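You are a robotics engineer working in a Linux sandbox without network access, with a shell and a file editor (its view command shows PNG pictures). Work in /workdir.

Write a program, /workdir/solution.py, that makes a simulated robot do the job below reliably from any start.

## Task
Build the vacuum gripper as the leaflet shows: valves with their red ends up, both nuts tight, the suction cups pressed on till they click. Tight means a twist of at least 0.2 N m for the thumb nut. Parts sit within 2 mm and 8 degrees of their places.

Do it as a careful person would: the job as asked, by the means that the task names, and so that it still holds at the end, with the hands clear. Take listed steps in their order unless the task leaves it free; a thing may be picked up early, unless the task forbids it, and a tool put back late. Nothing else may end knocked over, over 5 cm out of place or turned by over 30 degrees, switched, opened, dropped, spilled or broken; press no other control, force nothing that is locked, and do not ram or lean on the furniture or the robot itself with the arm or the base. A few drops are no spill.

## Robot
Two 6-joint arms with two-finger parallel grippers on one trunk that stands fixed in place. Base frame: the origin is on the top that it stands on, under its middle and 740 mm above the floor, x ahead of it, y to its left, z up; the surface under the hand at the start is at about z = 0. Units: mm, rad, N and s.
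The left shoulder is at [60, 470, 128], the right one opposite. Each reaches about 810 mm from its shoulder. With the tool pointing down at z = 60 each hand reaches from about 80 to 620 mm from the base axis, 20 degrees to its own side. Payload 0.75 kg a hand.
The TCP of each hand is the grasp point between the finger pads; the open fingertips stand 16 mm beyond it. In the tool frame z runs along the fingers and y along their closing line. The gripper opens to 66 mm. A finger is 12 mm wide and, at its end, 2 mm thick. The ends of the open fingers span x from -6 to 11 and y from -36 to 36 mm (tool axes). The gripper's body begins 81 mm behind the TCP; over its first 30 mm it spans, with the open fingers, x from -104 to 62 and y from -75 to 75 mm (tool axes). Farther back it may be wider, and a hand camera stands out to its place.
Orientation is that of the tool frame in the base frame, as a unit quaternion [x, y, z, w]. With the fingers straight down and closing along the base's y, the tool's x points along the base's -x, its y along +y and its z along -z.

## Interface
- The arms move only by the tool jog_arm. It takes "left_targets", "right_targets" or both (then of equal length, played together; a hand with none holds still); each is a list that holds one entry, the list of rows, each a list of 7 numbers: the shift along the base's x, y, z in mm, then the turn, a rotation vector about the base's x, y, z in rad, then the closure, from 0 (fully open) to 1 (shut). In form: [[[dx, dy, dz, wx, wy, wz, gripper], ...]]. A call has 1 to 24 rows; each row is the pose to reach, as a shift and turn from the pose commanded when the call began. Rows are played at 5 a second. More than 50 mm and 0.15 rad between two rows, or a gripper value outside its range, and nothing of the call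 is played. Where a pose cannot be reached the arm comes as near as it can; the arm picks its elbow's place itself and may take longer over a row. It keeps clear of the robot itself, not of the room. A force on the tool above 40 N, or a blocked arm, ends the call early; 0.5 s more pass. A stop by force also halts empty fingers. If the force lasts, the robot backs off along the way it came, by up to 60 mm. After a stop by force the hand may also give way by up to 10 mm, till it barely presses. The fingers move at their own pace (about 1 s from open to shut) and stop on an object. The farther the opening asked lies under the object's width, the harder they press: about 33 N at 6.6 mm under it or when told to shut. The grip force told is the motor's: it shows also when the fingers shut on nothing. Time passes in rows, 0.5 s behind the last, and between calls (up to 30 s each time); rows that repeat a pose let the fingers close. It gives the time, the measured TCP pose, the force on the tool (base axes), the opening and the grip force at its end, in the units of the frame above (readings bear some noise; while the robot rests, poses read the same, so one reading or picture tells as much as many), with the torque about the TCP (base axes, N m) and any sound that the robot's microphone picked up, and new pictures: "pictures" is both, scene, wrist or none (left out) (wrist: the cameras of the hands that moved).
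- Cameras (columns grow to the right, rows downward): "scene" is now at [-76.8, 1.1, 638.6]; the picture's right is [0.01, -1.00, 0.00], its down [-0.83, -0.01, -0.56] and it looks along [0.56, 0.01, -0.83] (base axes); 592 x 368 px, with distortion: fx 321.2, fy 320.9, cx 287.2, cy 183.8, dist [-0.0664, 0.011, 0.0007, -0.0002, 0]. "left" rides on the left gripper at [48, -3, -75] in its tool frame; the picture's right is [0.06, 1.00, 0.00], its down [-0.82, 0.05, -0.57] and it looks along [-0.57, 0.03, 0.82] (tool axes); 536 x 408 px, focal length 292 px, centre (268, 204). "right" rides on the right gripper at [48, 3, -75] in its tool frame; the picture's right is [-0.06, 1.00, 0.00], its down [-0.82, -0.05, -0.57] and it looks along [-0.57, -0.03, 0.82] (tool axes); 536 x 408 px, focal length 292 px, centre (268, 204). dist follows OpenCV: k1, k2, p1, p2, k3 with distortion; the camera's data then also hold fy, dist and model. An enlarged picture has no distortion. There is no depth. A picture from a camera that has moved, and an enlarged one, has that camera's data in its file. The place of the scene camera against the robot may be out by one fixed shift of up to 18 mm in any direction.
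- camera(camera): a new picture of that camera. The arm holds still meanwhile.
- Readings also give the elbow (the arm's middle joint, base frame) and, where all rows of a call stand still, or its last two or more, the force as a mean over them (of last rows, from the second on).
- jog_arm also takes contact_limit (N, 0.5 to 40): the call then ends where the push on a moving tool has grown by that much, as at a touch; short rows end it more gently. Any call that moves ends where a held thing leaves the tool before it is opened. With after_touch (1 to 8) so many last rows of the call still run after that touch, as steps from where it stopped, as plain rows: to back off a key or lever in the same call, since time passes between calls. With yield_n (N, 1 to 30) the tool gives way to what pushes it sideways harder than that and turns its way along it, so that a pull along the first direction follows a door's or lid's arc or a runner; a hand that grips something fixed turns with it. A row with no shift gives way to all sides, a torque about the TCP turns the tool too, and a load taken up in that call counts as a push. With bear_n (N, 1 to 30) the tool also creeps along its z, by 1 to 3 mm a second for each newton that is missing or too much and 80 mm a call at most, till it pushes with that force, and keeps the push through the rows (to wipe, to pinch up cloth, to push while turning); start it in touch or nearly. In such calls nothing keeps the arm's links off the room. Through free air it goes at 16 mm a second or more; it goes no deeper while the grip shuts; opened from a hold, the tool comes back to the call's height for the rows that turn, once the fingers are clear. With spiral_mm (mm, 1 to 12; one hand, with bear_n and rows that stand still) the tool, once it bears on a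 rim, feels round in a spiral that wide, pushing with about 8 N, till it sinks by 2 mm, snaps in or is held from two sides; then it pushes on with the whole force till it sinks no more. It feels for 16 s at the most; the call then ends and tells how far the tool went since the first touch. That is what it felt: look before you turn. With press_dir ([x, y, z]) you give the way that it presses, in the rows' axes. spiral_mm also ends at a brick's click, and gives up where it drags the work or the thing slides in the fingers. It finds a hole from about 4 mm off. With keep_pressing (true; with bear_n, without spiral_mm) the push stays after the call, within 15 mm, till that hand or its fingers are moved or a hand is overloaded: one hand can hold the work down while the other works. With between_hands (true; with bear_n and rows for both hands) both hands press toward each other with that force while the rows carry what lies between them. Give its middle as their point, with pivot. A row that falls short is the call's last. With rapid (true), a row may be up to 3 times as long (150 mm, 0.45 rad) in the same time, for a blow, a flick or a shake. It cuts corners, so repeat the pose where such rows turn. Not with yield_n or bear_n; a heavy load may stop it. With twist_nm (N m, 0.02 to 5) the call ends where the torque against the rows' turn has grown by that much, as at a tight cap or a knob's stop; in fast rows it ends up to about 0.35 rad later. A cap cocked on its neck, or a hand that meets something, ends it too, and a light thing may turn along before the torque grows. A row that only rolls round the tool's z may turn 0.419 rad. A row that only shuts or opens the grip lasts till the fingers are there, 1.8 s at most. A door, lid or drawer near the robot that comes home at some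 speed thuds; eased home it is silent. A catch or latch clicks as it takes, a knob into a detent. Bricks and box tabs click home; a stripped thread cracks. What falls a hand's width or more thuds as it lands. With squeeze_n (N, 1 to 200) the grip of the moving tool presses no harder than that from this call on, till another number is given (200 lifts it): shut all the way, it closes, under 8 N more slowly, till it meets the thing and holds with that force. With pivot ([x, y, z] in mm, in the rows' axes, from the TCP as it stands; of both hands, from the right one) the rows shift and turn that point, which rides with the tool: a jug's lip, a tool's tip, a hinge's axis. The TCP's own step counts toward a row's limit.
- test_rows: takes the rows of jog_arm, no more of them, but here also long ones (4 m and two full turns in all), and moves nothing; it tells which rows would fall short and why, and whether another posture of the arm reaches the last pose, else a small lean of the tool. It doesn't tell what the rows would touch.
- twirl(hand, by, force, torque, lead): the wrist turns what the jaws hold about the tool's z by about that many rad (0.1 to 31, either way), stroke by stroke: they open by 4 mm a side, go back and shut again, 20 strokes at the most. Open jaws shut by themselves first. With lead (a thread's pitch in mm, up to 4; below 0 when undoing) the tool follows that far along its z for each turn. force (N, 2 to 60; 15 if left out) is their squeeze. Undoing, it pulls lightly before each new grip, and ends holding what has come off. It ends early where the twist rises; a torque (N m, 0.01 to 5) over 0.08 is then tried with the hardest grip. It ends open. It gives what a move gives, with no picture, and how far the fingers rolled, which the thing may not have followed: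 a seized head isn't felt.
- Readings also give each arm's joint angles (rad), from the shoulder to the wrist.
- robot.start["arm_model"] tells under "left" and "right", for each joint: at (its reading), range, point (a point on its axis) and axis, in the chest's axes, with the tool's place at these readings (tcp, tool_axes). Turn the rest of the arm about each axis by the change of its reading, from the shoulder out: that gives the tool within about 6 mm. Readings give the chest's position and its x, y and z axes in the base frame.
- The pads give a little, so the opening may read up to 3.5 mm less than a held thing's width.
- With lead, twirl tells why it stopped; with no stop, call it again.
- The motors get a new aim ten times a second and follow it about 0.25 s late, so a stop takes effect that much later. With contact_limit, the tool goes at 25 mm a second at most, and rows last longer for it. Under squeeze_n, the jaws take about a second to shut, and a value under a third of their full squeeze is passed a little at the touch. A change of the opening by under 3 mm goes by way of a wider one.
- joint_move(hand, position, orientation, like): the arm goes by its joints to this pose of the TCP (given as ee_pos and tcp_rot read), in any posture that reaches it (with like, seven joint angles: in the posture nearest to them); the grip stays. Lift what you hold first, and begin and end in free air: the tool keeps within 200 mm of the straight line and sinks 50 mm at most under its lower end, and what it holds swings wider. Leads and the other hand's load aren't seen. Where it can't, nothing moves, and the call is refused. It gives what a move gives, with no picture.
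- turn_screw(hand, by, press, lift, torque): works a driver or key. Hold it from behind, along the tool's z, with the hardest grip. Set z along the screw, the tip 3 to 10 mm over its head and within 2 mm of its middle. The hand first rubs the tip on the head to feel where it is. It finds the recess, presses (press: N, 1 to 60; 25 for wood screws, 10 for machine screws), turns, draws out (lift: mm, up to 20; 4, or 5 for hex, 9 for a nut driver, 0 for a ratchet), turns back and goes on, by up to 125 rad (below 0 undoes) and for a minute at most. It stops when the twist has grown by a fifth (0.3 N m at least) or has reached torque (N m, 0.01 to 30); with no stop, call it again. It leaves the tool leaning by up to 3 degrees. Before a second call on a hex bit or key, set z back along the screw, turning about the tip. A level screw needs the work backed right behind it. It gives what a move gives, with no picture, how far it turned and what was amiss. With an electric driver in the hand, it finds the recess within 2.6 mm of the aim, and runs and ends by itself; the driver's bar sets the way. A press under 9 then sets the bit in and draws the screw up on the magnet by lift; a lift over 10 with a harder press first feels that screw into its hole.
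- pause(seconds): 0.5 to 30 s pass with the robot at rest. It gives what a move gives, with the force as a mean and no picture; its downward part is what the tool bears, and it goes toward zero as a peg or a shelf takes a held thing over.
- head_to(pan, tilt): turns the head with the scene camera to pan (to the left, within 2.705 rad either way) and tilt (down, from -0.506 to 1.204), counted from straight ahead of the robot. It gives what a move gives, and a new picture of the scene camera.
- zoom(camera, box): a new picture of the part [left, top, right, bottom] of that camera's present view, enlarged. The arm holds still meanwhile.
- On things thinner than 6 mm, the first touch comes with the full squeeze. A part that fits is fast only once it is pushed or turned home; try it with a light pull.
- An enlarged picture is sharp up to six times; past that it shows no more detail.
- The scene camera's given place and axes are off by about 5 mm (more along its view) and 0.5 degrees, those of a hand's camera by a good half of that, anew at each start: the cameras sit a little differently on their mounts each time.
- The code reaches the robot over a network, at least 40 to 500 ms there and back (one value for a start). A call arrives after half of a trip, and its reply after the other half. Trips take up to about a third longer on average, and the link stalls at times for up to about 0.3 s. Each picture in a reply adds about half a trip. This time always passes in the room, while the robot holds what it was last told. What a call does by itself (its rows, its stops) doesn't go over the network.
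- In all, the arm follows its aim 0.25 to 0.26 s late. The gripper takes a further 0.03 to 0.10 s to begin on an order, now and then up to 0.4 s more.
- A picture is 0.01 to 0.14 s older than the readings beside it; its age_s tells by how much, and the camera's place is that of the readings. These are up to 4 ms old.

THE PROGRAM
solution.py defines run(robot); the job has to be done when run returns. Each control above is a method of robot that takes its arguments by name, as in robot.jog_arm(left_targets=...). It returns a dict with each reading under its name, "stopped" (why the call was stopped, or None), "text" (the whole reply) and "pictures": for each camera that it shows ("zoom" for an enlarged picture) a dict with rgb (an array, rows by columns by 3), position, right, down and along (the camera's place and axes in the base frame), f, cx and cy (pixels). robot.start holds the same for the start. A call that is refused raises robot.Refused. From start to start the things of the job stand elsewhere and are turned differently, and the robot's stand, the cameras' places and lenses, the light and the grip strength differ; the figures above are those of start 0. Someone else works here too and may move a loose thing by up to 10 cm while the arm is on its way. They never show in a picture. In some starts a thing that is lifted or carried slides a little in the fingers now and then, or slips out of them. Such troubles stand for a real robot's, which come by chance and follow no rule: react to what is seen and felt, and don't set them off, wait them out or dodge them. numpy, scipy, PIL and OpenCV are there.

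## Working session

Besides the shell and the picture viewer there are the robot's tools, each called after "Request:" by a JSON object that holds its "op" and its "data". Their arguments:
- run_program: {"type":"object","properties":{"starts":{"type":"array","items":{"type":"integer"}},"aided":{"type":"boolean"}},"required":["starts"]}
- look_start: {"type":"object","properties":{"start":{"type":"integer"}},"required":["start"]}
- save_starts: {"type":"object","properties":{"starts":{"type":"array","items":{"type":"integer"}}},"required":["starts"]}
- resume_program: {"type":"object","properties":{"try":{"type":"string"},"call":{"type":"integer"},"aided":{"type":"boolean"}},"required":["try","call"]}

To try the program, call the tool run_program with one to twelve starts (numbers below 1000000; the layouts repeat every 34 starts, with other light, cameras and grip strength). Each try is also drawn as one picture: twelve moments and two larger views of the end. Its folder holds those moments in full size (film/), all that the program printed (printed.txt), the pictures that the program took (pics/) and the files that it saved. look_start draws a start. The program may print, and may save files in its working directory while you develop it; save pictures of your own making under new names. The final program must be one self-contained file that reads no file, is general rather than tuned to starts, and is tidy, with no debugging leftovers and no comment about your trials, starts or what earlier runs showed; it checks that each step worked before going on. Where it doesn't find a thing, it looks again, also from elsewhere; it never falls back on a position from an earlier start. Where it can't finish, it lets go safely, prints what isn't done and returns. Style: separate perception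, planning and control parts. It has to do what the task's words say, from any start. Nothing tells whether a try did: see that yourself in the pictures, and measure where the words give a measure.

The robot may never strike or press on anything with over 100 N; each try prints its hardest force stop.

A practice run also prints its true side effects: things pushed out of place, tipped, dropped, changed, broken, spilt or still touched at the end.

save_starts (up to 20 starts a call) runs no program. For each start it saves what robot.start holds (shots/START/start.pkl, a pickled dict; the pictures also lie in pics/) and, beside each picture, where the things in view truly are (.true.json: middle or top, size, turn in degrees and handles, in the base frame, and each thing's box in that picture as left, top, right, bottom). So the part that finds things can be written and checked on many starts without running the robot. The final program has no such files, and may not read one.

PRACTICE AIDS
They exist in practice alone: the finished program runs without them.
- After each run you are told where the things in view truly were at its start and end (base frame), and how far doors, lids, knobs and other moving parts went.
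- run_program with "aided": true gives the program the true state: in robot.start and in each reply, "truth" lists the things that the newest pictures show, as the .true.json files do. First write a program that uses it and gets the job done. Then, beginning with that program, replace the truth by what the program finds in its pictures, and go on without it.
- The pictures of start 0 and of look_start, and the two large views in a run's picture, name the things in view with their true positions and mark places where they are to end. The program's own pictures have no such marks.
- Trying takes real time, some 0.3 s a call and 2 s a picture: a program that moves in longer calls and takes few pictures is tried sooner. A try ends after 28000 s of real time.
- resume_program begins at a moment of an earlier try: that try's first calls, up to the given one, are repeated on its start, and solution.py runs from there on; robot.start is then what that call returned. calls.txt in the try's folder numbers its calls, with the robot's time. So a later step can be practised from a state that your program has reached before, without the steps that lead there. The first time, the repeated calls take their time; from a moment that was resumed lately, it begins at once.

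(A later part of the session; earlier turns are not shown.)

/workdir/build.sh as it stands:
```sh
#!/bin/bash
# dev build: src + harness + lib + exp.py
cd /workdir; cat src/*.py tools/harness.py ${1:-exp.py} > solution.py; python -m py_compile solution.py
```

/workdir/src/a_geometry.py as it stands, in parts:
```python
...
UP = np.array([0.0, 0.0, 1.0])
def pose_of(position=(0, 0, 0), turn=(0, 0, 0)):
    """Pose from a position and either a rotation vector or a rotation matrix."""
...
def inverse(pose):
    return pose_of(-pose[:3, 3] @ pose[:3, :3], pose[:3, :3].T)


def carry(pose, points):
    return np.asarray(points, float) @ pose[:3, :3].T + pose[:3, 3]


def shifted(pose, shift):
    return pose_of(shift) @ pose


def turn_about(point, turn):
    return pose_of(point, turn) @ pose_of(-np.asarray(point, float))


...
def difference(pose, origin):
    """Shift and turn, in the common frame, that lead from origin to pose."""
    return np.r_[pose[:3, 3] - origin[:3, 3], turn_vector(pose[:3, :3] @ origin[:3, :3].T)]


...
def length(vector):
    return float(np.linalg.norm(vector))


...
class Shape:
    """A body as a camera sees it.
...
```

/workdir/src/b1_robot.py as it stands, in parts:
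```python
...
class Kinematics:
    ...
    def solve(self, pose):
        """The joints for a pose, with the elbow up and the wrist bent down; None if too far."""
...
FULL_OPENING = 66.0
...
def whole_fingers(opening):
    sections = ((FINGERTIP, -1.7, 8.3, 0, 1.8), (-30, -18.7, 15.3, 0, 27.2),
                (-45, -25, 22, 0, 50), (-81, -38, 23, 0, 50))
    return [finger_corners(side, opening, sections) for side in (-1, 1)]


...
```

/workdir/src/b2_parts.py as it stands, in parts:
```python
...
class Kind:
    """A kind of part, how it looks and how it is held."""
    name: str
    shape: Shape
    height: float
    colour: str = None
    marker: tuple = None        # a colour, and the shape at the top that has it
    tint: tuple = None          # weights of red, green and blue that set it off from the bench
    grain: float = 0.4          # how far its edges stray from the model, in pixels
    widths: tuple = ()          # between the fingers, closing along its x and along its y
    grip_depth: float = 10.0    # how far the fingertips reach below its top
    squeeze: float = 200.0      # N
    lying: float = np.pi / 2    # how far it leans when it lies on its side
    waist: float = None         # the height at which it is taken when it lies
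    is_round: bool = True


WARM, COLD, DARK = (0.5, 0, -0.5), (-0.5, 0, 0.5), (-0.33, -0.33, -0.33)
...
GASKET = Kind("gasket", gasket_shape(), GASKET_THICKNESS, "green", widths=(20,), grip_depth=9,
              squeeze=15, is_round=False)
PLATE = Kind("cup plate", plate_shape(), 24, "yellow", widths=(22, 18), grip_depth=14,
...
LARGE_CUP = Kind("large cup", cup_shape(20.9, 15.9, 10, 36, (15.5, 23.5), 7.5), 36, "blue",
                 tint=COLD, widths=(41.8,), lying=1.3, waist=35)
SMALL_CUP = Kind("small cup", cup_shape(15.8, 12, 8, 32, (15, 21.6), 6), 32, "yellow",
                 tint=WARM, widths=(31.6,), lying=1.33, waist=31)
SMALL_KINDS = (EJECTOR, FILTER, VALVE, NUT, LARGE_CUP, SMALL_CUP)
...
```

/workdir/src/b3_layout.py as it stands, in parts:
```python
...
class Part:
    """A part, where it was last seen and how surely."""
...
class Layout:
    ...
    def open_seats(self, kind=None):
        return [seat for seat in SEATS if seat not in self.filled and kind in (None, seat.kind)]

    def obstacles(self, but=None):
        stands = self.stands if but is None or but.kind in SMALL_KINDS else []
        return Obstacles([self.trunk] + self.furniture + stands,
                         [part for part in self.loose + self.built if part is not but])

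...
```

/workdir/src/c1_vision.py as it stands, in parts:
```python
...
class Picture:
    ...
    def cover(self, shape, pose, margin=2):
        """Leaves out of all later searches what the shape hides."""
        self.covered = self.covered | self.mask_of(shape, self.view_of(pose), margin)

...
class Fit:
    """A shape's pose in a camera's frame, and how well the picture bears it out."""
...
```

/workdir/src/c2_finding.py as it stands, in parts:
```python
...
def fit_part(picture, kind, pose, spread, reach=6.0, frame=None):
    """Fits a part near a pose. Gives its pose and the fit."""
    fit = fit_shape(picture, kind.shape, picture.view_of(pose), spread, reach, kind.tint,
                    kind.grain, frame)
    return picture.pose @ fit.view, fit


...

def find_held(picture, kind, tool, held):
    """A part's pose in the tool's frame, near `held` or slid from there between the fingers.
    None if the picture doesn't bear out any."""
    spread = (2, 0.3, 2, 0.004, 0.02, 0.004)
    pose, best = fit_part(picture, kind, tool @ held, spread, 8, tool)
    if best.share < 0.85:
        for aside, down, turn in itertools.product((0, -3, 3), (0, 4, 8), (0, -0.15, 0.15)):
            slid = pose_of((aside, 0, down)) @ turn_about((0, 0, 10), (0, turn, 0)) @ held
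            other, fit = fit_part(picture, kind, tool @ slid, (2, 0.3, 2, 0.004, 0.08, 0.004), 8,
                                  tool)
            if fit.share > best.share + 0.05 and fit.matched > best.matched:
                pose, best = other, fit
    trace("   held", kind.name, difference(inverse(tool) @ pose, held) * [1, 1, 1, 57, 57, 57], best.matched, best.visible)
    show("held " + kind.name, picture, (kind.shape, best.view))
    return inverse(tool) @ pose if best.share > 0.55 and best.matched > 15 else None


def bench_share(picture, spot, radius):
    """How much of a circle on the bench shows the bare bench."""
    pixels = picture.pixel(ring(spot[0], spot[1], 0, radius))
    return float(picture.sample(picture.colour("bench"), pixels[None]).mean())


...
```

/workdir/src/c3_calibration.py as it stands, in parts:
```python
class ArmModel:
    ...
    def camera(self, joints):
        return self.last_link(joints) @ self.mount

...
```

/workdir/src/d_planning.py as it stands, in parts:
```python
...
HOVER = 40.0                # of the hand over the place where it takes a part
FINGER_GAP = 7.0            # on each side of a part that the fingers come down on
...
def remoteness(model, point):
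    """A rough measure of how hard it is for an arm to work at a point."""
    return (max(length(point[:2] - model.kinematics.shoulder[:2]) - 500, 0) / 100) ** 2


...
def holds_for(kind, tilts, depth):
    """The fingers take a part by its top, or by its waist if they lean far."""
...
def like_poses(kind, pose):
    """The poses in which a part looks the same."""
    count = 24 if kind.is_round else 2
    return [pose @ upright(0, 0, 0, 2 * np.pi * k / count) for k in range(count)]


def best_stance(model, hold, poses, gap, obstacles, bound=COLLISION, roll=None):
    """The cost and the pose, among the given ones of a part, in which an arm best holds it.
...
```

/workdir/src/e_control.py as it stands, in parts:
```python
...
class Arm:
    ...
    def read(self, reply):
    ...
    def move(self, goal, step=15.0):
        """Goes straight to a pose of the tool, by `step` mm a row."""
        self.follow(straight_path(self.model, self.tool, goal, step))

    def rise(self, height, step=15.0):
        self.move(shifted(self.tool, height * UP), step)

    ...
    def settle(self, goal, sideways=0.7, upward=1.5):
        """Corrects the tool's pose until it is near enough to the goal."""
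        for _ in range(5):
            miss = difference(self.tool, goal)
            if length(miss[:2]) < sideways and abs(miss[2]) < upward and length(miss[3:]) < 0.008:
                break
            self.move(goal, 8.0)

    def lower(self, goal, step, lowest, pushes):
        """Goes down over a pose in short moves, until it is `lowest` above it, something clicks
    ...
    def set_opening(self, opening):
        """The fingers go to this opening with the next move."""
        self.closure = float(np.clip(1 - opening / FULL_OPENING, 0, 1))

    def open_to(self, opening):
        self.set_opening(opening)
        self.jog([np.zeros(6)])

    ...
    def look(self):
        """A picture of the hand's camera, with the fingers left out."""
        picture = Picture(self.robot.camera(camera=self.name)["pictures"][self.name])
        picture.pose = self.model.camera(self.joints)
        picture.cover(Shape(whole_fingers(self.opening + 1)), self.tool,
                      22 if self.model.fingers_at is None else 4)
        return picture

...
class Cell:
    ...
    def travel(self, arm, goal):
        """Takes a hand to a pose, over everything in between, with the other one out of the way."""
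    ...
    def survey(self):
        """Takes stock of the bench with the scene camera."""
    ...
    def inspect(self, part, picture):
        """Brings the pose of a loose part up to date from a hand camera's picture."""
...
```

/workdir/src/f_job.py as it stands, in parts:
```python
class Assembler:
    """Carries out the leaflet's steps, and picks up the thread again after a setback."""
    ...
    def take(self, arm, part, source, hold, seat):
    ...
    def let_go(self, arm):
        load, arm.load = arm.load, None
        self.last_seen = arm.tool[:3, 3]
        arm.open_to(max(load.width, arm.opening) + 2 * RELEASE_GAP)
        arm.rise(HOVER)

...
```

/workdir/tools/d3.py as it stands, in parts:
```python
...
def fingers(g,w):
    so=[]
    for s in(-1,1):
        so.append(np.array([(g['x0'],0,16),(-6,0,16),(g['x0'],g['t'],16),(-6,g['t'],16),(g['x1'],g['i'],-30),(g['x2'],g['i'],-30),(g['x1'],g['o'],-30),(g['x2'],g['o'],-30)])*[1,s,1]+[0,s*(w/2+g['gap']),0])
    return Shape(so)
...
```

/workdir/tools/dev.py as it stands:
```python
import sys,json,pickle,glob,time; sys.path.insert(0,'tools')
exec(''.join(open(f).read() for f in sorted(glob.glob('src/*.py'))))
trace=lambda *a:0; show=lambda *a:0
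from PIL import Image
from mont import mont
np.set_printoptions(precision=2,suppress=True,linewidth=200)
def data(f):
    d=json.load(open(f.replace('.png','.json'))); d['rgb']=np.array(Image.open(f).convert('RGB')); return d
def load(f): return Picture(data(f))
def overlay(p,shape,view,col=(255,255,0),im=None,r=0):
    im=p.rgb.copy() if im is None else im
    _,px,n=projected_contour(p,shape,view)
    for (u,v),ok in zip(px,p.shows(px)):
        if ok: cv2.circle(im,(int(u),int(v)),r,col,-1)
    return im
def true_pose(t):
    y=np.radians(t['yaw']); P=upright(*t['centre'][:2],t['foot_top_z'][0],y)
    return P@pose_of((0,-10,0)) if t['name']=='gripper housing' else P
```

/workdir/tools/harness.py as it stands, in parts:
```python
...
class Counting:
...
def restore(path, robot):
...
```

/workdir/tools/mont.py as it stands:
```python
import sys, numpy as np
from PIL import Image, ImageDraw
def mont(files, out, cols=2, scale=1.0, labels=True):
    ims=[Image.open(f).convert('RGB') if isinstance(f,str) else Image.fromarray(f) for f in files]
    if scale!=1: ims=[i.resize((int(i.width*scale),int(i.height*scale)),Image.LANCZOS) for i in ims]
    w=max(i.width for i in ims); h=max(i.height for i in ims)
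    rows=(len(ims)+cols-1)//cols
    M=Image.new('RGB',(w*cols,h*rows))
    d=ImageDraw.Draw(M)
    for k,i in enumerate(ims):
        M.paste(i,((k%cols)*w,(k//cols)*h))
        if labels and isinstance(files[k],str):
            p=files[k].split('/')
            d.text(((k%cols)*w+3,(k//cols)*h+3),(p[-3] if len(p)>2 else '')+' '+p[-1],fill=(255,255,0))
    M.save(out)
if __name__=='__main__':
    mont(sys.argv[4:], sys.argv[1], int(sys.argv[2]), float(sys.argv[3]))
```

```bash
cd /workdir && tail -3 runs/021_start5/calls.txt; ls runs/021_start5/pics | grep -v json | tail -5; ls runs/021_start5/o_* | tail -3; grep -n "" runs/021_start5/calls.txt | sed -n '400,425p' | tr '\n' ';'; grep -c . runs/021_start5/calls.txt; grep -n "SETBACK\|survey" runs/021_start5/log.txt | cut -c1-160
```

```text
694 1255.5 s jog_arm
695 1256.0 s camera
696 1261.2 s jog_arm
720_left.png
732_left.png
735_right.png
740_right.png
753_right.png
runs/021_start5/o_0683_assembly.jpg
runs/021_start5/o_0683_held_small_cup.jpg
runs/021_start5/o_0695_seated_small_cup.jpg
400:400 782.1 s jog_arm;401:401 783.7 s jog_arm;402:402 785.9 s jog_arm;403:403 790.9 s jog_arm;404:404 791.4 s camera;405:405 793.8 s jog_arm;406:406 795.0 s jog_arm;407:407 796.5 s jog_arm;408:408 797.9 s jog_arm;409:409 799.4 s jog_arm;410:410 800.7 s jog_arm;411:411 802.1 s jog_arm;412:412 803.6 s jog_arm;413:413 805.2 s jog_arm;414:414 805.7 s camera;415:415 812.1 s jog_arm;416:416 812.5 s camera;417:417 814.5 s jog_arm;418:418 816.1 s jog_arm;419:419 817.4 s jog_arm;420:420 819.5 s jog_arm;421:421 823.7 s jog_arm;422:422 824.3 s camera;423:423 826.4 s jog_arm;424:424 827.5 s jog_arm;425:425 828.7 s jog_arm;696
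4:  78.6 #33 survey gas98 cup99 eje75 fil95 val90 val89 val89 val89 val87 val86 thu92 thu91 lar95 lar92 lar92 lar91 sma84 sma81 0 4
193: 709.5 #363 SETBACK a large cup isn't where it was seen [('large suction cup', [416.0, -346.0, 16.0], 76)]
194: 714.1 #368 survey lar96 lar92 lar83 lar77 sma84 sma80 2 4
```

```bash
cd /workdir && cat > tools/off.py <<'E'
import os; os.chdir('/workdir')
exec(open('tools/dev.py').read())
os.chdir('/tmp'); exec(open('/workdir/tools/harness.py').read()); os.chdir('/workdir')
trace=lambda *a:print(*a); SHOWN=[]
def show(name,p,*things):
    im=p.rgb.copy()
    for k,(sh,v) in enumerate(things): overlay(p,sh,v,[(255,255,0),(0,255,0),(255,0,255)][k%3],im)
    SHOWN.append(im)
def pics_by_call(run):
    calls=[l.split() for l in open(f'runs/{run}/calls.txt')]
    calls=[int(c[0]) for c in calls if c[-1] in('camera','zoom','head_to')]
    fs=sorted([f for f in glob.glob(f'runs/{run}/pics/*.png') if not os.path.basename(f).startswith('000')],key=lambda f:int(os.path.basename(f).split('_')[0]))
    return dict(zip(calls[::-1],fs[::-1]))
def state_before(run,call):
    n=max(k for k in (int(f.split('_')[-1][:-4]) for f in glob.glob(f'runs/{run}/state_*.pkl')) if k<call)
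    return restore(f'runs/{run}/state_{n}.pkl',None)
def hand_picture(run,call,job=None,opening=None):
    job=job or state_before(run,call); f=pics_by_call(run)[call]; arm=job.cell.arms[f.split('_')[-1][:-4]]
    p=load(f); m=arm.model; arm.joints=m.kinematics.solve(p.read_pose@inverse(m.read_mount)); p.pose=m.camera(arm.joints)
    p.cover(Shape(whole_fingers((opening or arm.opening)+1)),arm.tool,4)
    return job,arm,p
def scene_picture(run,call,job=None):
    job=job or state_before(run,call); p=load(pics_by_call(run)[call]); p.pose=job.cell.scene_correction@p.read_pose
    return job,p
D=np.array([1,1,1,57,57,57])
E
python - <<'E'
p='/workdir/src/c2_finding.py'; s=open(p).read()
old=s[s.index('def find_held('):s.index('def bench_share(')]
new='''def find_held(picture, kind, tool, held):
    """A part's pose in the tool's frame, near `held` or slid from there between the fingers.
    None if the picture doesn't bear out any."""
    top = carry(held, (0, 0, kind.height))
    sways = (0, -0.2, 0.2) if kind.has_thin_rim else (0,)
    spread = (2, 0.4, 2.5, 0.08 if kind.has_thin_rim else 0.004, 0.08, 0.004)
    pose, best = None, Fit(None, 0, 0, None)
    for down, sway, swing in itertools.product((0, -5, 5), sways, (0, -0.2, 0.2)):
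        if best.share < 0.88:
            slid = pose_of((0, 0, down)) @ turn_about(top, (sway, swing, 0)) @ held
            other, fit = fit_part(picture, kind, tool @ slid, spread, 8,
                                  tool @ pose_of(top + (0, 0, down)))
            if fit.share > best.share + 0.04 and fit.matched > 15:
                pose, best = other, fit
    if pose is not None:
        trace("   held", kind.name, carry(inverse(tool) @ pose, (0, 0, kind.height)) - top, difference(inverse(tool) @ pose, held)[3:] * 57, best.matched, best.visible)
        show("held " + kind.name, picture, (kind.shape, best.view))
    return inverse(tool) @ pose if best.share > 0.65 else None


'''
open(p,'w').write(s.replace(old,new))
p='/workdir/src/b2_parts.py'; s=open(p).read()
s=s.replace("    is_round: bool = True\n","    is_round: bool = True\n    has_thin_rim: bool = False  # held by it, it can tip toward a finger\n")
s=s.replace("squeeze=15, is_round=False)","squeeze=15, is_round=False, has_thin_rim=True)")
s=s.replace("lying=1.3, waist=35)","lying=1.3, waist=35, has_thin_rim=True)").replace("lying=1.33, waist=31)","lying=1.33, waist=31, has_thin_rim=True)")
open(p,'w').write(s)
E
cat > /tmp/t.py <<'E'
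exec(open('/workdir/tools/off.py').read())
for run,call,st in [('021_start3',186,185)]+[('021_start5',c,s) for c,s in ((404,403),(422,421),(466,421),(489,488),(538,488),(553,551),(572,571),(598,597),(606,597),(663,662),(683,682))]:
    job,arm,p=hand_picture(run,call,state_before(run,st))
    k=arm.load.part.kind; t=time.time()
    print(call,arm.opening,carry(arm.load.held,(0,0,k.height)),end=' ')
    find_held(p,k,arm.tool,arm.load.held)
mont([s[:300,100:440] for s in SHOWN],'v/a.png',4,1.1)
E
python /tmp/t.py
```

```text
186 19.5 [2.3  0.   7.21]    held gasket [-0.56  0.11 -0.8 ] [  6.73 -12.94   0.74] 110 112
404 37.8 [2.69 0.   6.23]    held large cup [-0.81 -0.13 -2.61] [0.92 0.34 0.  ] 90 102
422 38.6 [2.94 0.   5.94]    held large cup [ 0.11 -0.    1.  ] [-5.59 -0.22  0.  ] 93 107
466 38.6 [2.94 0.   5.94]    held large cup [ 0.05  0.08 -0.53] [-6.73  7.85 -0.  ] 87 113
489 37.5 [2.08 0.   6.62]    held large cup [ 0.2   0.19 -3.23] [-6.97  0.1   0.  ] 99 110
538 37.5 [2.08 0.   6.62]    held large cup [ 0.02  0.35 -3.54] [-8.38  5.29 -0.81] 92 118
553 40.5 [ 3.69 -0.    8.63]    held large cup [-0.21 -0.01  0.77] [0.46 0.83 0.  ] 102 111
572 38.6 [3.38 0.   5.78]    held large cup [0.29 0.01 0.35] [-0.34  0.16 -0.  ] 90 100
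598 29.4 [1.06 0.   5.43]    held small cup [ 0.04 -0.16  0.69] [-0.24 -0.49 -0.  ] 73 93
606 29.4 [1.06 0.   5.43]    held small cup [-0.27  0.25  1.13] [-12.18   1.02  -0.02] 71 97
663 30.5 [3.25 0.   6.76]    held small cup [ 0.5  -0.05  1.3 ] [ 0.55 -0.58 -0.  ] 65 80
683 30.5 [3.24 0.   5.76]    held small cup [-0.63 -0.13  0.54] [ 0.58 -1.31  0.  ] 73 83
```

View /workdir/v/a.png

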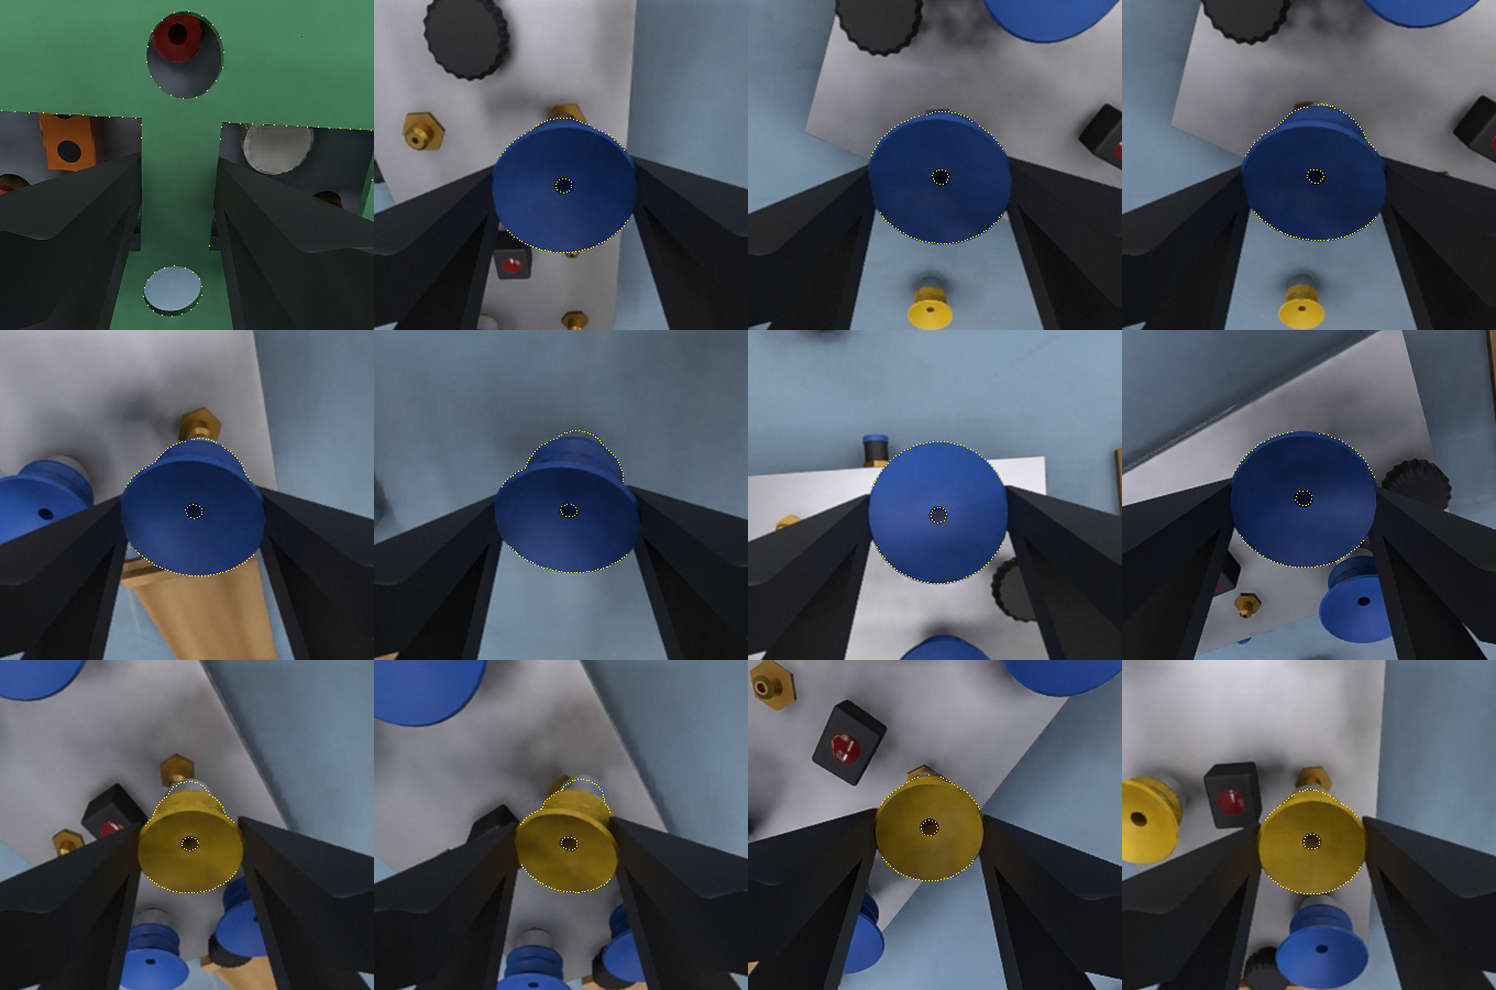

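```bash
cd /workdir
cp exp.py tools/exp_full.py
cat > exp.py <<'E'


def run(robot):
    job = Assembler(Counting(robot))
    cell, layout = job.cell, job.layout
    cell.survey()
    def trial(kind, part, depth, squeeze, press):
        kind.grip_depth, kind.squeeze = depth, squeeze
        seat = layout.open_seats(kind)[0]
        best = (np.inf,)
        hold = next(holds_for(kind, [0.0], depth))
        for name, model in cell.models.items():
            cost, source = best_stance(model, hold, like_poses(kind, part.pose), FINGER_GAP, layout.obstacles(part))
            if source is not None and cost < best[0]:
                best = (cost, name, source)
        arm = cell.arms[best[1]]
        arm.set_opening(FULL_OPENING)
        cell.travel(arm, shifted(best[2] @ hold.tool, HOVER * UP))
        part = cell.inspect(part, arm.look())
        source = min(like_poses(kind, part.pose), key=lambda pose: length(difference(pose, best[2])[3:]))
        trace("TRIAL", kind.name, depth, squeeze)
        job.take(arm, part, source, hold, seat)
        goal = arm.tool
        arm.rise(25)
        if kind is GASKET:
            arm.rise(40); here = arm.tool
            arm.move(shifted(here, (40, -np.sign(here[1, 3]) * 120, 0)), 25); arm.move(here, 25); arm.rise(-40)
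        held = find_held(arm.look(), kind, arm.tool, arm.load.held)
        trace("   lifted: top z", carry(held, (0, 0, kind.height)) if held is not None else None, arm.opening)
        if held is not None:
            arm.load.held = held
        goal = source @ inverse(arm.load.held)
        arm.settle(shifted(goal, 8 * UP))
        if press:
            arm.lower(goal, 3.0, -5.0, 4)
            held = find_held(arm.look(), kind, arm.tool, arm.load.held)
        else:
            arm.lower(goal, 4.0, 0.5, 1)
        job.let_go(arm)
        part = Part(kind, source)
        layout.loose.append(part)
        return part
    try:
        part = min((p for p in layout.loose if p.kind is LARGE_CUP), key=lambda p: min(remoteness(m, p.middle) for m in cell.models.values()))
        for depth in (4, 6, 8, 10, 14, 20):
            part = trial(LARGE_CUP, part, depth, 200, True)
    except Setback as e:
        trace("SETBACK", e)
        for arm in cell.arms.values():
            if arm.closure > 0: arm.load = None; arm.open_to(66); arm.rise(50)
    part = next(p for p in layout.loose if p.kind is GASKET)
    for depth, squeeze in ((6, 15), (6, 30), (6, 8), (7.5, 15), (9, 15)):
        part = trial(GASKET, part, depth, squeeze, False)
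E
./build.sh
```

```text
(no output)
```

Request:
{"op": "run_program", "data": {"starts": [3,5,1], "aided": true}}

```text
start 3: the program crashed; ended at 170 s after 131 calls; force stops 0; side effects: none; picture: runs/022_start3/film.png
truly, at the start (base frame, mm): gripper housing middle [290.0, 60.0, 24.0], turned -90.0 degrees; check valve middle [487.0, 44.0, 11.0], turned 173.0 degrees; check valve middle [519.0, 416.0, 11.0], turned 14.0 degrees; check valve middle [464.0, 224.0, 11.0], turned 86.0 degrees; check valve middle [439.0, 46.0, 11.0], turned -104.0 degrees; check valve middle [474.0, 320.0, 11.0], turned 32.0 degrees; check valve middle [402.0, 197.0, 11.0], turned 97.0 degrees; filter cartridge middle [385.0, 264.0, 11.0], turned 58.0 degrees; ejector cartridge middle [376.0, 333.0, 11.0], turned -139.0 degrees; fiber gasket middle [218.0, 345.0, 16.0], turned -74.0 degrees; cup plate middle [179.0, -252.0, 26.0], turned -114.0 degrees; thumb nut middle [546.0, 356.0, 10.0], turned 128.0 degrees; thumb nut middle [407.0, 124.0, 10.0], turned 125.0 degrees; large suction cup middle [144.0, 109.0, 18.0], turned 31.0 degrees; large suction cup middle [425.0, -262.0, 18.0], turned 81.0 degrees; large suction cup middle [406.0, -116.0, 18.0], turned -177.0 degrees
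truly, at the end (base frame, mm): gripper housing middle [290.0, 60.0, 24.0], turned -90.0 degrees; check valve middle [487.0, 44.0, 11.0], turned 173.0 degrees; check valve middle [519.0, 416.0, 11.0], turned 14.0 degrees; check valve middle [464.0, 224.0, 11.0], turned 86.0 degrees; check valve middle [439.0, 46.0, 11.0], turned -104.0 degrees; check valve middle [474.0, 320.0, 11.0], turned 32.0 degrees; check valve middle [402.0, 197.0, 11.0], turned 97.0 degrees; filter cartridge middle [385.0, 264.0, 11.0], turned 58.0 degrees; ejector cartridge middle [376.0, 333.0, 11.0], turned -139.0 degrees; fiber gasket middle [241.0, 366.0, 16.0], turned -92.0 degrees; cup plate middle [179.0, -252.0, 26.0], turned -114.0 degrees; thumb nut middle [546.0, 356.0, 10.0], turned 128.0 degrees; thumb nut middle [407.0, 124.0, 10.0], turned 125.0 degrees; large suction cup middle [146.0, 106.0, 18.0], turned 33.0 degrees; large suction cup middle [425.0, -262.0, 18.0], turned 81.0 degrees; large suction cup middle [406.0, -116.0, 18.0], turned -177.0 degrees
Traceback (most recent call last):
  File "solution.py", line 2350, in run
    part = trial(GASKET, part, depth, squeeze, False)
  File "solution.py", line 2323, in trial
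    arm.rise(40); here = arm.tool
    ~~~~~~~~^^^^
  File "solution.py", line 1652, in rise
    self.move(shifted(self.tool, height * UP), step)
    ~~~~~~~~~^^^^^^^^^^^^^^^^^^^^^^^^^^^^^^^^^^^^^^^
  File "solution.py", line 1649, in move
    self.follow(straight_path(self.model, self.tool, goal, step))
    ~~~~~~~~~~~^^^^^^^^^^^^^^^^^^^^^^^^^^^^^^^^^^^^^^^^^^^^^^^^^^
  File "solution.py", line 1643, in follow
    raise Setback(f"the {self.name} arm was stopped: {stopped}")
<run_path>.Setback: the left arm was stopped: stopped in row 3 (left hand): the held thing left the tool; the commanded pose is now the measured one

start 5: the program ran to its end; ended at 427 s after 257 calls; force stops 0; side effects: none; picture: runs/022_start5/film.png
truly, at the start (base frame, mm): gripper housing middle [240.0, 10.0, 24.0], turned -90.0 degrees; check valve middle [422.0, -63.0, 11.0], turned -22.0 degrees; check valve middle [425.0, 99.0, 11.0], turned 174.0 degrees; check valve middle [101.0, 128.0, 11.0], turned -25.0 degrees; check valve middle [391.0, 211.0, 11.0], turned 38.0 degrees; check valve middle [414.0, 438.0, 11.0], turned 175.0 degrees; check valve middle [421.0, 339.0, 11.0], turned 99.0 degrees; filter cartridge middle [436.0, 146.0, 11.0], turned -43.0 degrees; ejector cartridge middle [407.0, 297.0, 11.0], turned -98.0 degrees; fiber gasket middle [241.0, 270.0, 16.0], turned -92.0 degrees; cup plate middle [252.0, -266.0, 26.0], turned -87.0 degrees; thumb nut middle [436.0, 198.0, 10.0], turned -110.0 degrees; thumb nut middle [82.0, -74.0, 10.0], turned -105.0 degrees; large suction cup middle [362.0, -314.0, 18.0], turned -22.0 degrees; large suction cup middle [490.0, -302.0, 18.0], turned -159.0 degrees; large suction cup middle [354.0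, 64.0, 18.0], turned -29.0 degrees
truly, at the end (base frame, mm): gripper housing middle [240.0, 10.0, 24.0], turned -90.0 degrees; check valve middle [422.0, -63.0, 11.0], turned -22.0 degrees; check valve middle [425.0, 99.0, 11.0], turned 174.0 degrees; check valve middle [101.0, 128.0, 11.0], turned -25.0 degrees; check valve middle [391.0, 211.0, 11.0], turned 38.0 degrees; check valve middle [421.0, 339.0, 11.0], turned 99.0 degrees; filter cartridge middle [436.0, 146.0, 11.0], turned -43.0 degrees; ejector cartridge middle [407.0, 297.0, 11.0], turned -98.0 degrees; fiber gasket middle [240.0, 270.0, 16.0], turned -92.0 degrees; cup plate middle [252.0, -266.0, 26.0], turned -87.0 degrees; thumb nut middle [436.0, 198.0, 10.0], turned -110.0 degrees; thumb nut middle [82.0, -74.0, 10.0], turned -105.0 degrees; large suction cup middle [362.0, -314.0, 18.0], turned -22.0 degrees; large suction cup middle [490.0, -302.0, 18.0], turned -159.0 degrees; large suction cup middle [354.0, 64.0, 18.0], turned -29.0 degrees; large suction cup middle [406.0, -420.0, 18.0], turned 108.0 degrees

start 1: the program ran to its end; ended at 288 s after 220 calls; force stops 0; side effects: none; picture: runs/022_start1/film.png
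truly, at the start (base frame, mm): gripper housing middle [290.0, -40.0, 24.0], turned -90.0 degrees; check valve middle [139.0, 215.0, 11.0], turned -73.0 degrees; check valve middle [493.0, 141.0, 11.0], turned 61.0 degrees; check valve middle [457.0, 253.0, 11.0], turned -97.0 degrees; check valve middle [441.0, 121.0, 11.0], turned -138.0 degrees; check valve middle [513.0, -124.0, 11.0], turned 161.0 degrees; check valve middle [406.0, 90.0, 11.0], turned 14.0 degrees; filter cartridge middle [430.0, 321.0, 11.0], turned -108.0 degrees; ejector cartridge middle [412.0, 212.0, 11.0], turned 55.0 degrees; fiber gasket middle [291.0, 255.0, 16.0], turned -94.0 degrees; cup plate middle [344.0, -346.0, 26.0], turned -96.0 degrees; thumb nut middle [456.0, -36.0, 10.0], turned -131.0 degrees; thumb nut middle [130.0, -45.0, 10.0], turned -171.0 degrees; large suction cup middle [400.0, 33.0, 18.0], turned 171.0 degrees; large suction cup middle [140.0, -262.0, 18.0], turned 141.0 degrees; large suction cup middle [429.0, -164.0, 18.0], turned 86.0 degrees
truly, at the end (base frame, mm): gripper housing middle [290.0, -40.0, 24.0], turned -90.0 degrees; check valve middle [139.0, 215.0, 11.0], turned -73.0 degrees; check valve middle [493.0, 141.0, 11.0], turned 61.0 degrees; check valve middle [457.0, 253.0, 11.0], turned -97.0 degrees; check valve middle [441.0, 121.0, 11.0], turned -138.0 degrees; check valve middle [513.0, -124.0, 11.0], turned 161.0 degrees; check valve middle [406.0, 90.0, 11.0], turned 14.0 degrees; ejector cartridge middle [412.0, 212.0, 11.0], turned 55.0 degrees; fiber gasket middle [292.0, 253.0, 16.0], turned -95.0 degrees; cup plate middle [344.0, -346.0, 26.0], turned -96.0 degrees; thumb nut middle [456.0, -36.0, 10.0], turned -131.0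 degrees; thumb nut middle [130.0, -45.0, 10.0], turned -171.0 degrees; large suction cup middle [400.0, 33.0, 18.0], turned 171.0 degrees; large suction cup middle [135.0, -261.0, 18.0], turned 149.0 degrees; large suction cup middle [429.0, -164.0, 18.0], turned 86.0 degrees; large suction cup middle [531.0, -322.0, 18.0], turned -92.0 degrees
```

```bash
cd /workdir && for s in 3 5 1; do echo == $s; grep -v "refined\|assembly\|errors\|scene" runs/022_start$s/log.txt | awk '/lower/{l=$0; next} {if(l!="")print l; l=""; print}' | cut -c9-150; done
```

```text
== 3
33 survey gas97 cup98 eje73 fil95 val87 val87 val87 val86 val86 val85 thu89 thu82 lar97 lar93 lar92 lar91 sma83 sma74 1 4
35 TRIAL large cup 4 200
39    gripped 38.9 [-0.21 -0.49  0.14]
41    held large cup [-0.21 -0.13 -1.45] [ 1.86 -1.03  0.09] 75 110
41    lifted: top z [ 2.1  -0.13 10.05] 38.9
49      lower [ 0.46 -1.92 -0.5 ] [-0.1, 2.1, 19.2] 38.9 4
50    held large cup [ 0.28  0.04 -0.6 ] [-0.92  2.61 -0.01] 86 109
54 TRIAL large cup 6 200
62    gripped 38.9 [ 0.94 -0.27 -0.19]
64    held large cup [ 1.13 -0.05  0.1 ] [ 0.97 -0.61 -0.  ] 89 113
64    lifted: top z [ 4.54 -0.05  9.84] 38.9
72      lower [ 0.24 -1.4  -0.6 ] [-0.9, 1.7, 20.0] 38.9 4
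73    held large cup [ 0.01  0.05 -0.31] [-0.25  1.62 -0.  ] 85 111
77 TRIAL large cup 8 200
80    gripped 38.6 [ 0.01 -1.14  0.1 ]
82    held large cup [-0.25 -0.07 -0.44] [ 1.65 -0.38 -0.  ] 67 101
82    lifted: top z [ 2.27 -0.07  6.41] 38.6
90      lower [ 0.3  -1.09 -0.3 ] [-1.3, 6.3, 21.7] 38.6 4
91    held large cup [0.09 0.03 0.04] [ 0.27  0.51 -0.  ] 74 103
95 TRIAL large cup 10 200
100    gripped 37.4 [-0.07 -0.98  0.11]
102    held large cup [-0.47  0.07 -0.9 ] [-3.91 -0.76 -0.45] 64 98
102    lifted: top z [1.97 0.07 4.12] 37.4
111      lower [-0.23 -3.63 -1.9 ] [-0.4, -3.1, 20.2] 37.2 4
112    held large cup [ 0.36  0.02 -2.18] [ 0.67  5.   -0.  ] 69 103
113    [jog_arm] None left hand out of reach, approached as far as the arm can: row 1 (row 1: the arm can't take that pose from this posture; 
116 TRIAL large cup 14 200
119 SETBACK the fingers don't get hold of a large cup
123 TRIAL gasket 6 15
127    gripped 19.5 [-0.56  0.04  0.14]
131    [jog_arm] stopped in row 3 (left hand): the held thing left the tool; the commanded pose is now the measured one stopped in row 3 (left
== 5
33 survey gas98 cup99 eje75 fil95 val90 val89 val89 val89 val87 val87 thu92 thu92 lar95 lar92 lar92 lar91 sma84 sma81 0 4
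35 TRIAL large cup 4 200
39    gripped 40.5 [ 1.02 -0.47  0.21]
41    held large cup [-0.04 -0.18  0.17] [ 0.78  0.25 -0.  ] 68 114
41    lifted: top z None 40.5
53      lower [ 1.4  -0.34 -0.75] [-0.9, -1.1, 27.3] 40.5 4
54    held large cup [-0.06 -0.12  0.42] [-0.48  0.45 -0.  ] 92 115
58 TRIAL large cup 6 200
62    gripped 40.5 [-0.23 -0.06 -0.21]
64    held large cup [-1.13 -0.1  -1.51] [ 1.31 -0.3  -0.  ] 87 112
64    lifted: top z [ 1.1  -0.1   8.45] 40.5
75      lower [ 2.61 -0.2  -0.12] [-2.1, -1.2, 26.9] 40.5 4
76    held large cup [ 0.21 -0.   -0.57] [-0.12  1.49  0.  ] 101 112
80 TRIAL large cup 8 200
86    gripped 40.5 [ 0.22 -0.75 -0.16]
88    held large cup [ 0.5  -0.14  1.3 ] [-1.02 -0.3  -0.11] 85 111
88    lifted: top z [ 3.2  -0.14  8.56] 40.5
98      lower [ 1.97  0.63 -1.18] [-4.6, -0.4, 26.0] 40.5 4
99    held large cup [ 0.32  0.   -1.07] [ 0.52  5.03 -0.  ] 102 114
103 TRIAL large cup 10 200
106    gripped 39.2 [-1.05 -0.64  0.16]
108    held large cup [-0.58 -0.08 -0.55] [0.09 0.05 0.  ] 73 106
108    lifted: top z [ 0.88 -0.08  4.8 ] 39.2
116      lower [ 2.9   0.26 -1.15] [-3.0, -1.5, 23.1] 38.9 4
117    held large cup [ 0.26  0.02 -1.04] [0.12 4.21 0.  ] 90 107
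121 TRIAL large cup 14 200
126    gripped 38.3 [-0.15 -0.77 -0.01]
128    held large cup [-0.55 -0.11  0.41] [ 0.14  0.24 -0.  ] 53 101
128    lifted: top z None 38.3
138      lower [ 1.41  0.64 -0.16] [-6.3, 0.2, 24.5] 38.3 4
139    held large cup [-0.4  -0.07 -0.11] [ 0.19  2.18 -0.  ] 76 102
143 TRIAL large cup 20 200
146 SETBACK the fingers don't get hold of a large cup
151 TRIAL gasket 6 15
157    gripped 19.7 [-0.04 -0.35  0.04]
165    held gasket [ 0.3  -0.09  0.  ] [ 0.01  0.04 -0.  ] 106 112
165    lifted: top z [ 2.77 -0.09  9.65] 19.7
169      lower [ 0.88 -0.81 -0.57] [-0.5, 0.2, 8.3] 19.7 0
173 TRIAL gasket 6 30
176    gripped 19.2 [ 0.84  0.48 -0.08]
184    held gasket [ 0.25 -0.12 -0.39] [-0.16  0.16  0.04] 100 108
184    lifted: top z [ 3.58 -0.12 10.09] 19.2
191      lower [-1.11  0.55 -0.13] [-4.0, 2.0, 10.7] 19.2 0
195 TRIAL gasket 6 8
198    gripped 19.7 [-0.07  0.19 -0.11]
206    held gasket [-0.98 -0.09 -2.39] [-0.03 -0.3  -0.03] 103 110
206    lifted: top z [ 1.43 -0.09  7.81] 19.7
210      lower [ 0.51  0.11 -0.47] [-1.1, 2.4, 9.2] 19.7 0
214 TRIAL gasket 7.5 15
220    gripped 19.7 [0.15 0.37 0.08]
228    held gasket [-1.25 -0.08 -0.92] [ 0.03 -0.26 -0.03] 103 109
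228    lifted: top z [ 1.41 -0.08  7.94] 19.7
232      lower [-1.38  0.95 -0.28] [0.0, -0.5, 4.8] 19.7 0
236 TRIAL gasket 9 15
239    gripped 19.7 [-0.81 -0.67 -0.18]
247    held gasket [ 0.16 -0.14 -0.73] [-0.01  0.08 -0.01] 99 107
247    lifted: top z [ 1.82 -0.14  5.6 ] 19.7
== 1
33 survey gas97 cup93 eje70 fil94 val89 val89 val88 val86 val86 val84 thu91 thu90 lar97 lar93 lar92 lar90 sma76 sma74 1 4
35 TRIAL large cup 4 200
38    gripped 39.6 [0.31 0.49 0.06]
40    held large cup [-0.26  0.04 -0.73] [-0.47 -0.11  0.  ] 106 113
40    lifted: top z [ 2.56  0.04 11.75] 39.6
49      lower [ 0.93  1.07 -5.51] [1.6, -3.4, 31.0] 38.5 0
50    held large cup [ 0.8  -0.07 -5.21] [0.08 0.08 0.  ] 97 107
54 TRIAL large cup 6 200
57    gripped 38.5 [-0.87 -1.01  0.05]
59    held large cup [-0.51  0.05 -0.76] [-0.71  0.07  0.  ] 92 100
59    lifted: top z [1.13 0.05 8.23] 38.5
67      lower [ 0.67  0.96 -6.86] [2.2, -4.6, 24.1] 37.0 0
68    held large cup [ 0.92 -0.07 -5.81] [ 0.94 -1.    0.  ] 85 98
72 TRIAL large cup 8 200
79    gripped 38.5 [ 0.65 -0.29 -0.08]
81    held large cup [-0.11  0.02  0.52] [ 0.45 -0.08  0.  ] 100 109
81    lifted: top z [3.03 0.02 8.23] 38.5
90      lower [ 0.73  2.39 -2.28] [-2.6, -5.5, 31.9] 38.5 4
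91    held large cup [ 0.14 -0.02 -1.96] [-0.41  2.09 -0.  ] 95 104
95 TRIAL large cup 10 200
98    gripped 37.4 [ 0.01 -0.6  -0.1 ]
100    held large cup [-1.11  0.26 -2.44] [-4.26 -0.32  0.  ] 85 96
100    lifted: top z [1.39 0.26 2.97] 37.4
109      lower [-0.95  1.34 -8.01] [6.9, 0.0, 24.1] 35.4 0
110    held large cup [ 0.64 -0.25 -7.96] [ 3.12 -0.31  0.31] 77 88
114 TRIAL large cup 14 200
119 SETBACK the fingers don't get hold of a large cup
124 TRIAL gasket 6 15
127    gripped 19.6 [-0.11 -0.92 -0.09]
135    held gasket [-0.82 -0.07 -0.49] [ 0.07 -0.29  0.07] 98 109
135    lifted: top z [ 1.55 -0.07  8.59] 19.6
138      lower [ 0.31 -0.07 -0.38] [-0.4, 0.4, 4.1] 19.6 0
142 TRIAL gasket 6 30
145    gripped 19.1 [0.08 0.24 0.02]
153    held gasket [-0.53 -0.07 -1.05] [ 0.14 -0.    0.05] 99 108
153    lifted: top z [ 2.05 -0.07  9.19] 19.1
157      lower [ 0.01  0.36 -0.32] [-0.3, -0.1, 6.0] 19.1 0
161 TRIAL gasket 6 8
164    gripped 19.8 [-0.79 -0.38 -0.19]
172    held gasket [-0.47  0.02 -1.53] [ 0.31 -0.31 -0.12] 98 109
172    lifted: top z [1.21 0.02 8.1 ] 19.8
176      lower [ 0.11 -1.29 -0.07] [-0.1, 0.6, 5.3] 19.8 0
180 TRIAL gasket 7.5 15
185    gripped 19.6 [-0.47 -0.18 -0.09]
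193    held gasket [-0.06  0.01 -0.31] [ 0.35 -0.2  -0.13] 93 107
193    lifted: top z [1.96 0.01 8.01] 19.6
196      lower [ 0.46 -0.85 -0.29] [-0.2, 0.2, 6.5] 19.6 0
200 TRIAL gasket 9 15
203    gripped 19.6 [-0.69 -0.14 -0.02]
211    held gasket [ 0.24 -0.05 -0.36] [ 0.18 -0.2  -0.15] 98 108
211    lifted: top z [ 2.04 -0.05  6.5 ] 19.6
```

```bash
cd /workdir && python tools/mont.py v/a.png 2 0.8 runs/021_start3/film/11_405s.png runs/021_start3/o_0239_sight_gasket.jpg; tail -5 runs/021_start3/printed.txt; cat runs/02[12]*/log.txt | grep " lower" | python -c "
import sys,re,numpy as np
R=[[float(x) for x in re.findall(r'-?\d+\.?\d*',l.split('lower')[1])] for l in sys.stdin]
R=np.array([r for r in R if len(r)==8])
for st in range(5):
    f=R[R[:,7]==st]; print(st,len(f),np.percentile(f[:,5],[0,10,50,75,90,100]).round(1))
f=R[(R[:,7]==0)&(R[:,2]>2)]; print('free',len(f),np.percentile(f[:,5],[0,10,50,75,90,97,100]).round(1))
print(R[(R[:,7]==0)&(R[:,2]>2)&(R[:,5]>5)]); print(R[(R[:,7]>0)&(R[:,5]<5)])
"
```

```text
Setback: a gasket isn't where it was seen
Setback: no hand can take the gasket where it is
Setback: no hand can take the gasket where it is
Setback: no hand can take the gasket where it is
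Not done: gasket, cup plate, thumb nut, thumb nut, large cup, large cup, large cup, large cup, small cup, small cup
0 158 [-4.   0.4  1.9  3.4  9.2 31. ]
1 41 [ 0.   5.1 11.  13.9 17.5 29.1]
2 35 [ 3.6 10.  13.4 18.  24.1 37.1]
3 27 [ 5.   8.3 15.7 19.5 24.6 31.2]
4 10 [19.2 19.9 23.8 26.7 27.8 31.9]
free 95 [-4.   0.1  1.5  2.2  3.1  8.7 14.5]
[[ 1.04 -1.19  8.5   1.3  -3.3  10.1  13.7   0.  ]
 [ 1.84 -0.99  3.56  3.1  -2.6  14.5  13.    0.  ]
 [ 0.4  -0.26 10.72  0.8  -0.4   6.7  27.8   0.  ]
 [ 1.45 -0.94 10.85  0.9   0.5   8.6  27.8   0.  ]
 [ 0.42  1.01 10.42  0.3  -0.5   9.3  27.8   0.  ]
 [-0.39  0.86 11.02 -0.7  -1.3   6.2  27.8   0.  ]]
[[ 0.89  0.16  8.26  1.6   6.5   2.5  37.3   1.  ]
 [ 1.39  0.93  7.8  -2.4  -9.1   3.6  37.3   2.  ]
 [ 0.13  0.92  9.61 -0.8  -5.7   3.9  37.3   2.  ]
 [ 0.38 -0.08  8.25 -1.5  -3.9   3.1  37.    1.  ]
 [ 1.16 -0.58 12.34  2.2  -5.8   0.   30.5   1.  ]]
```

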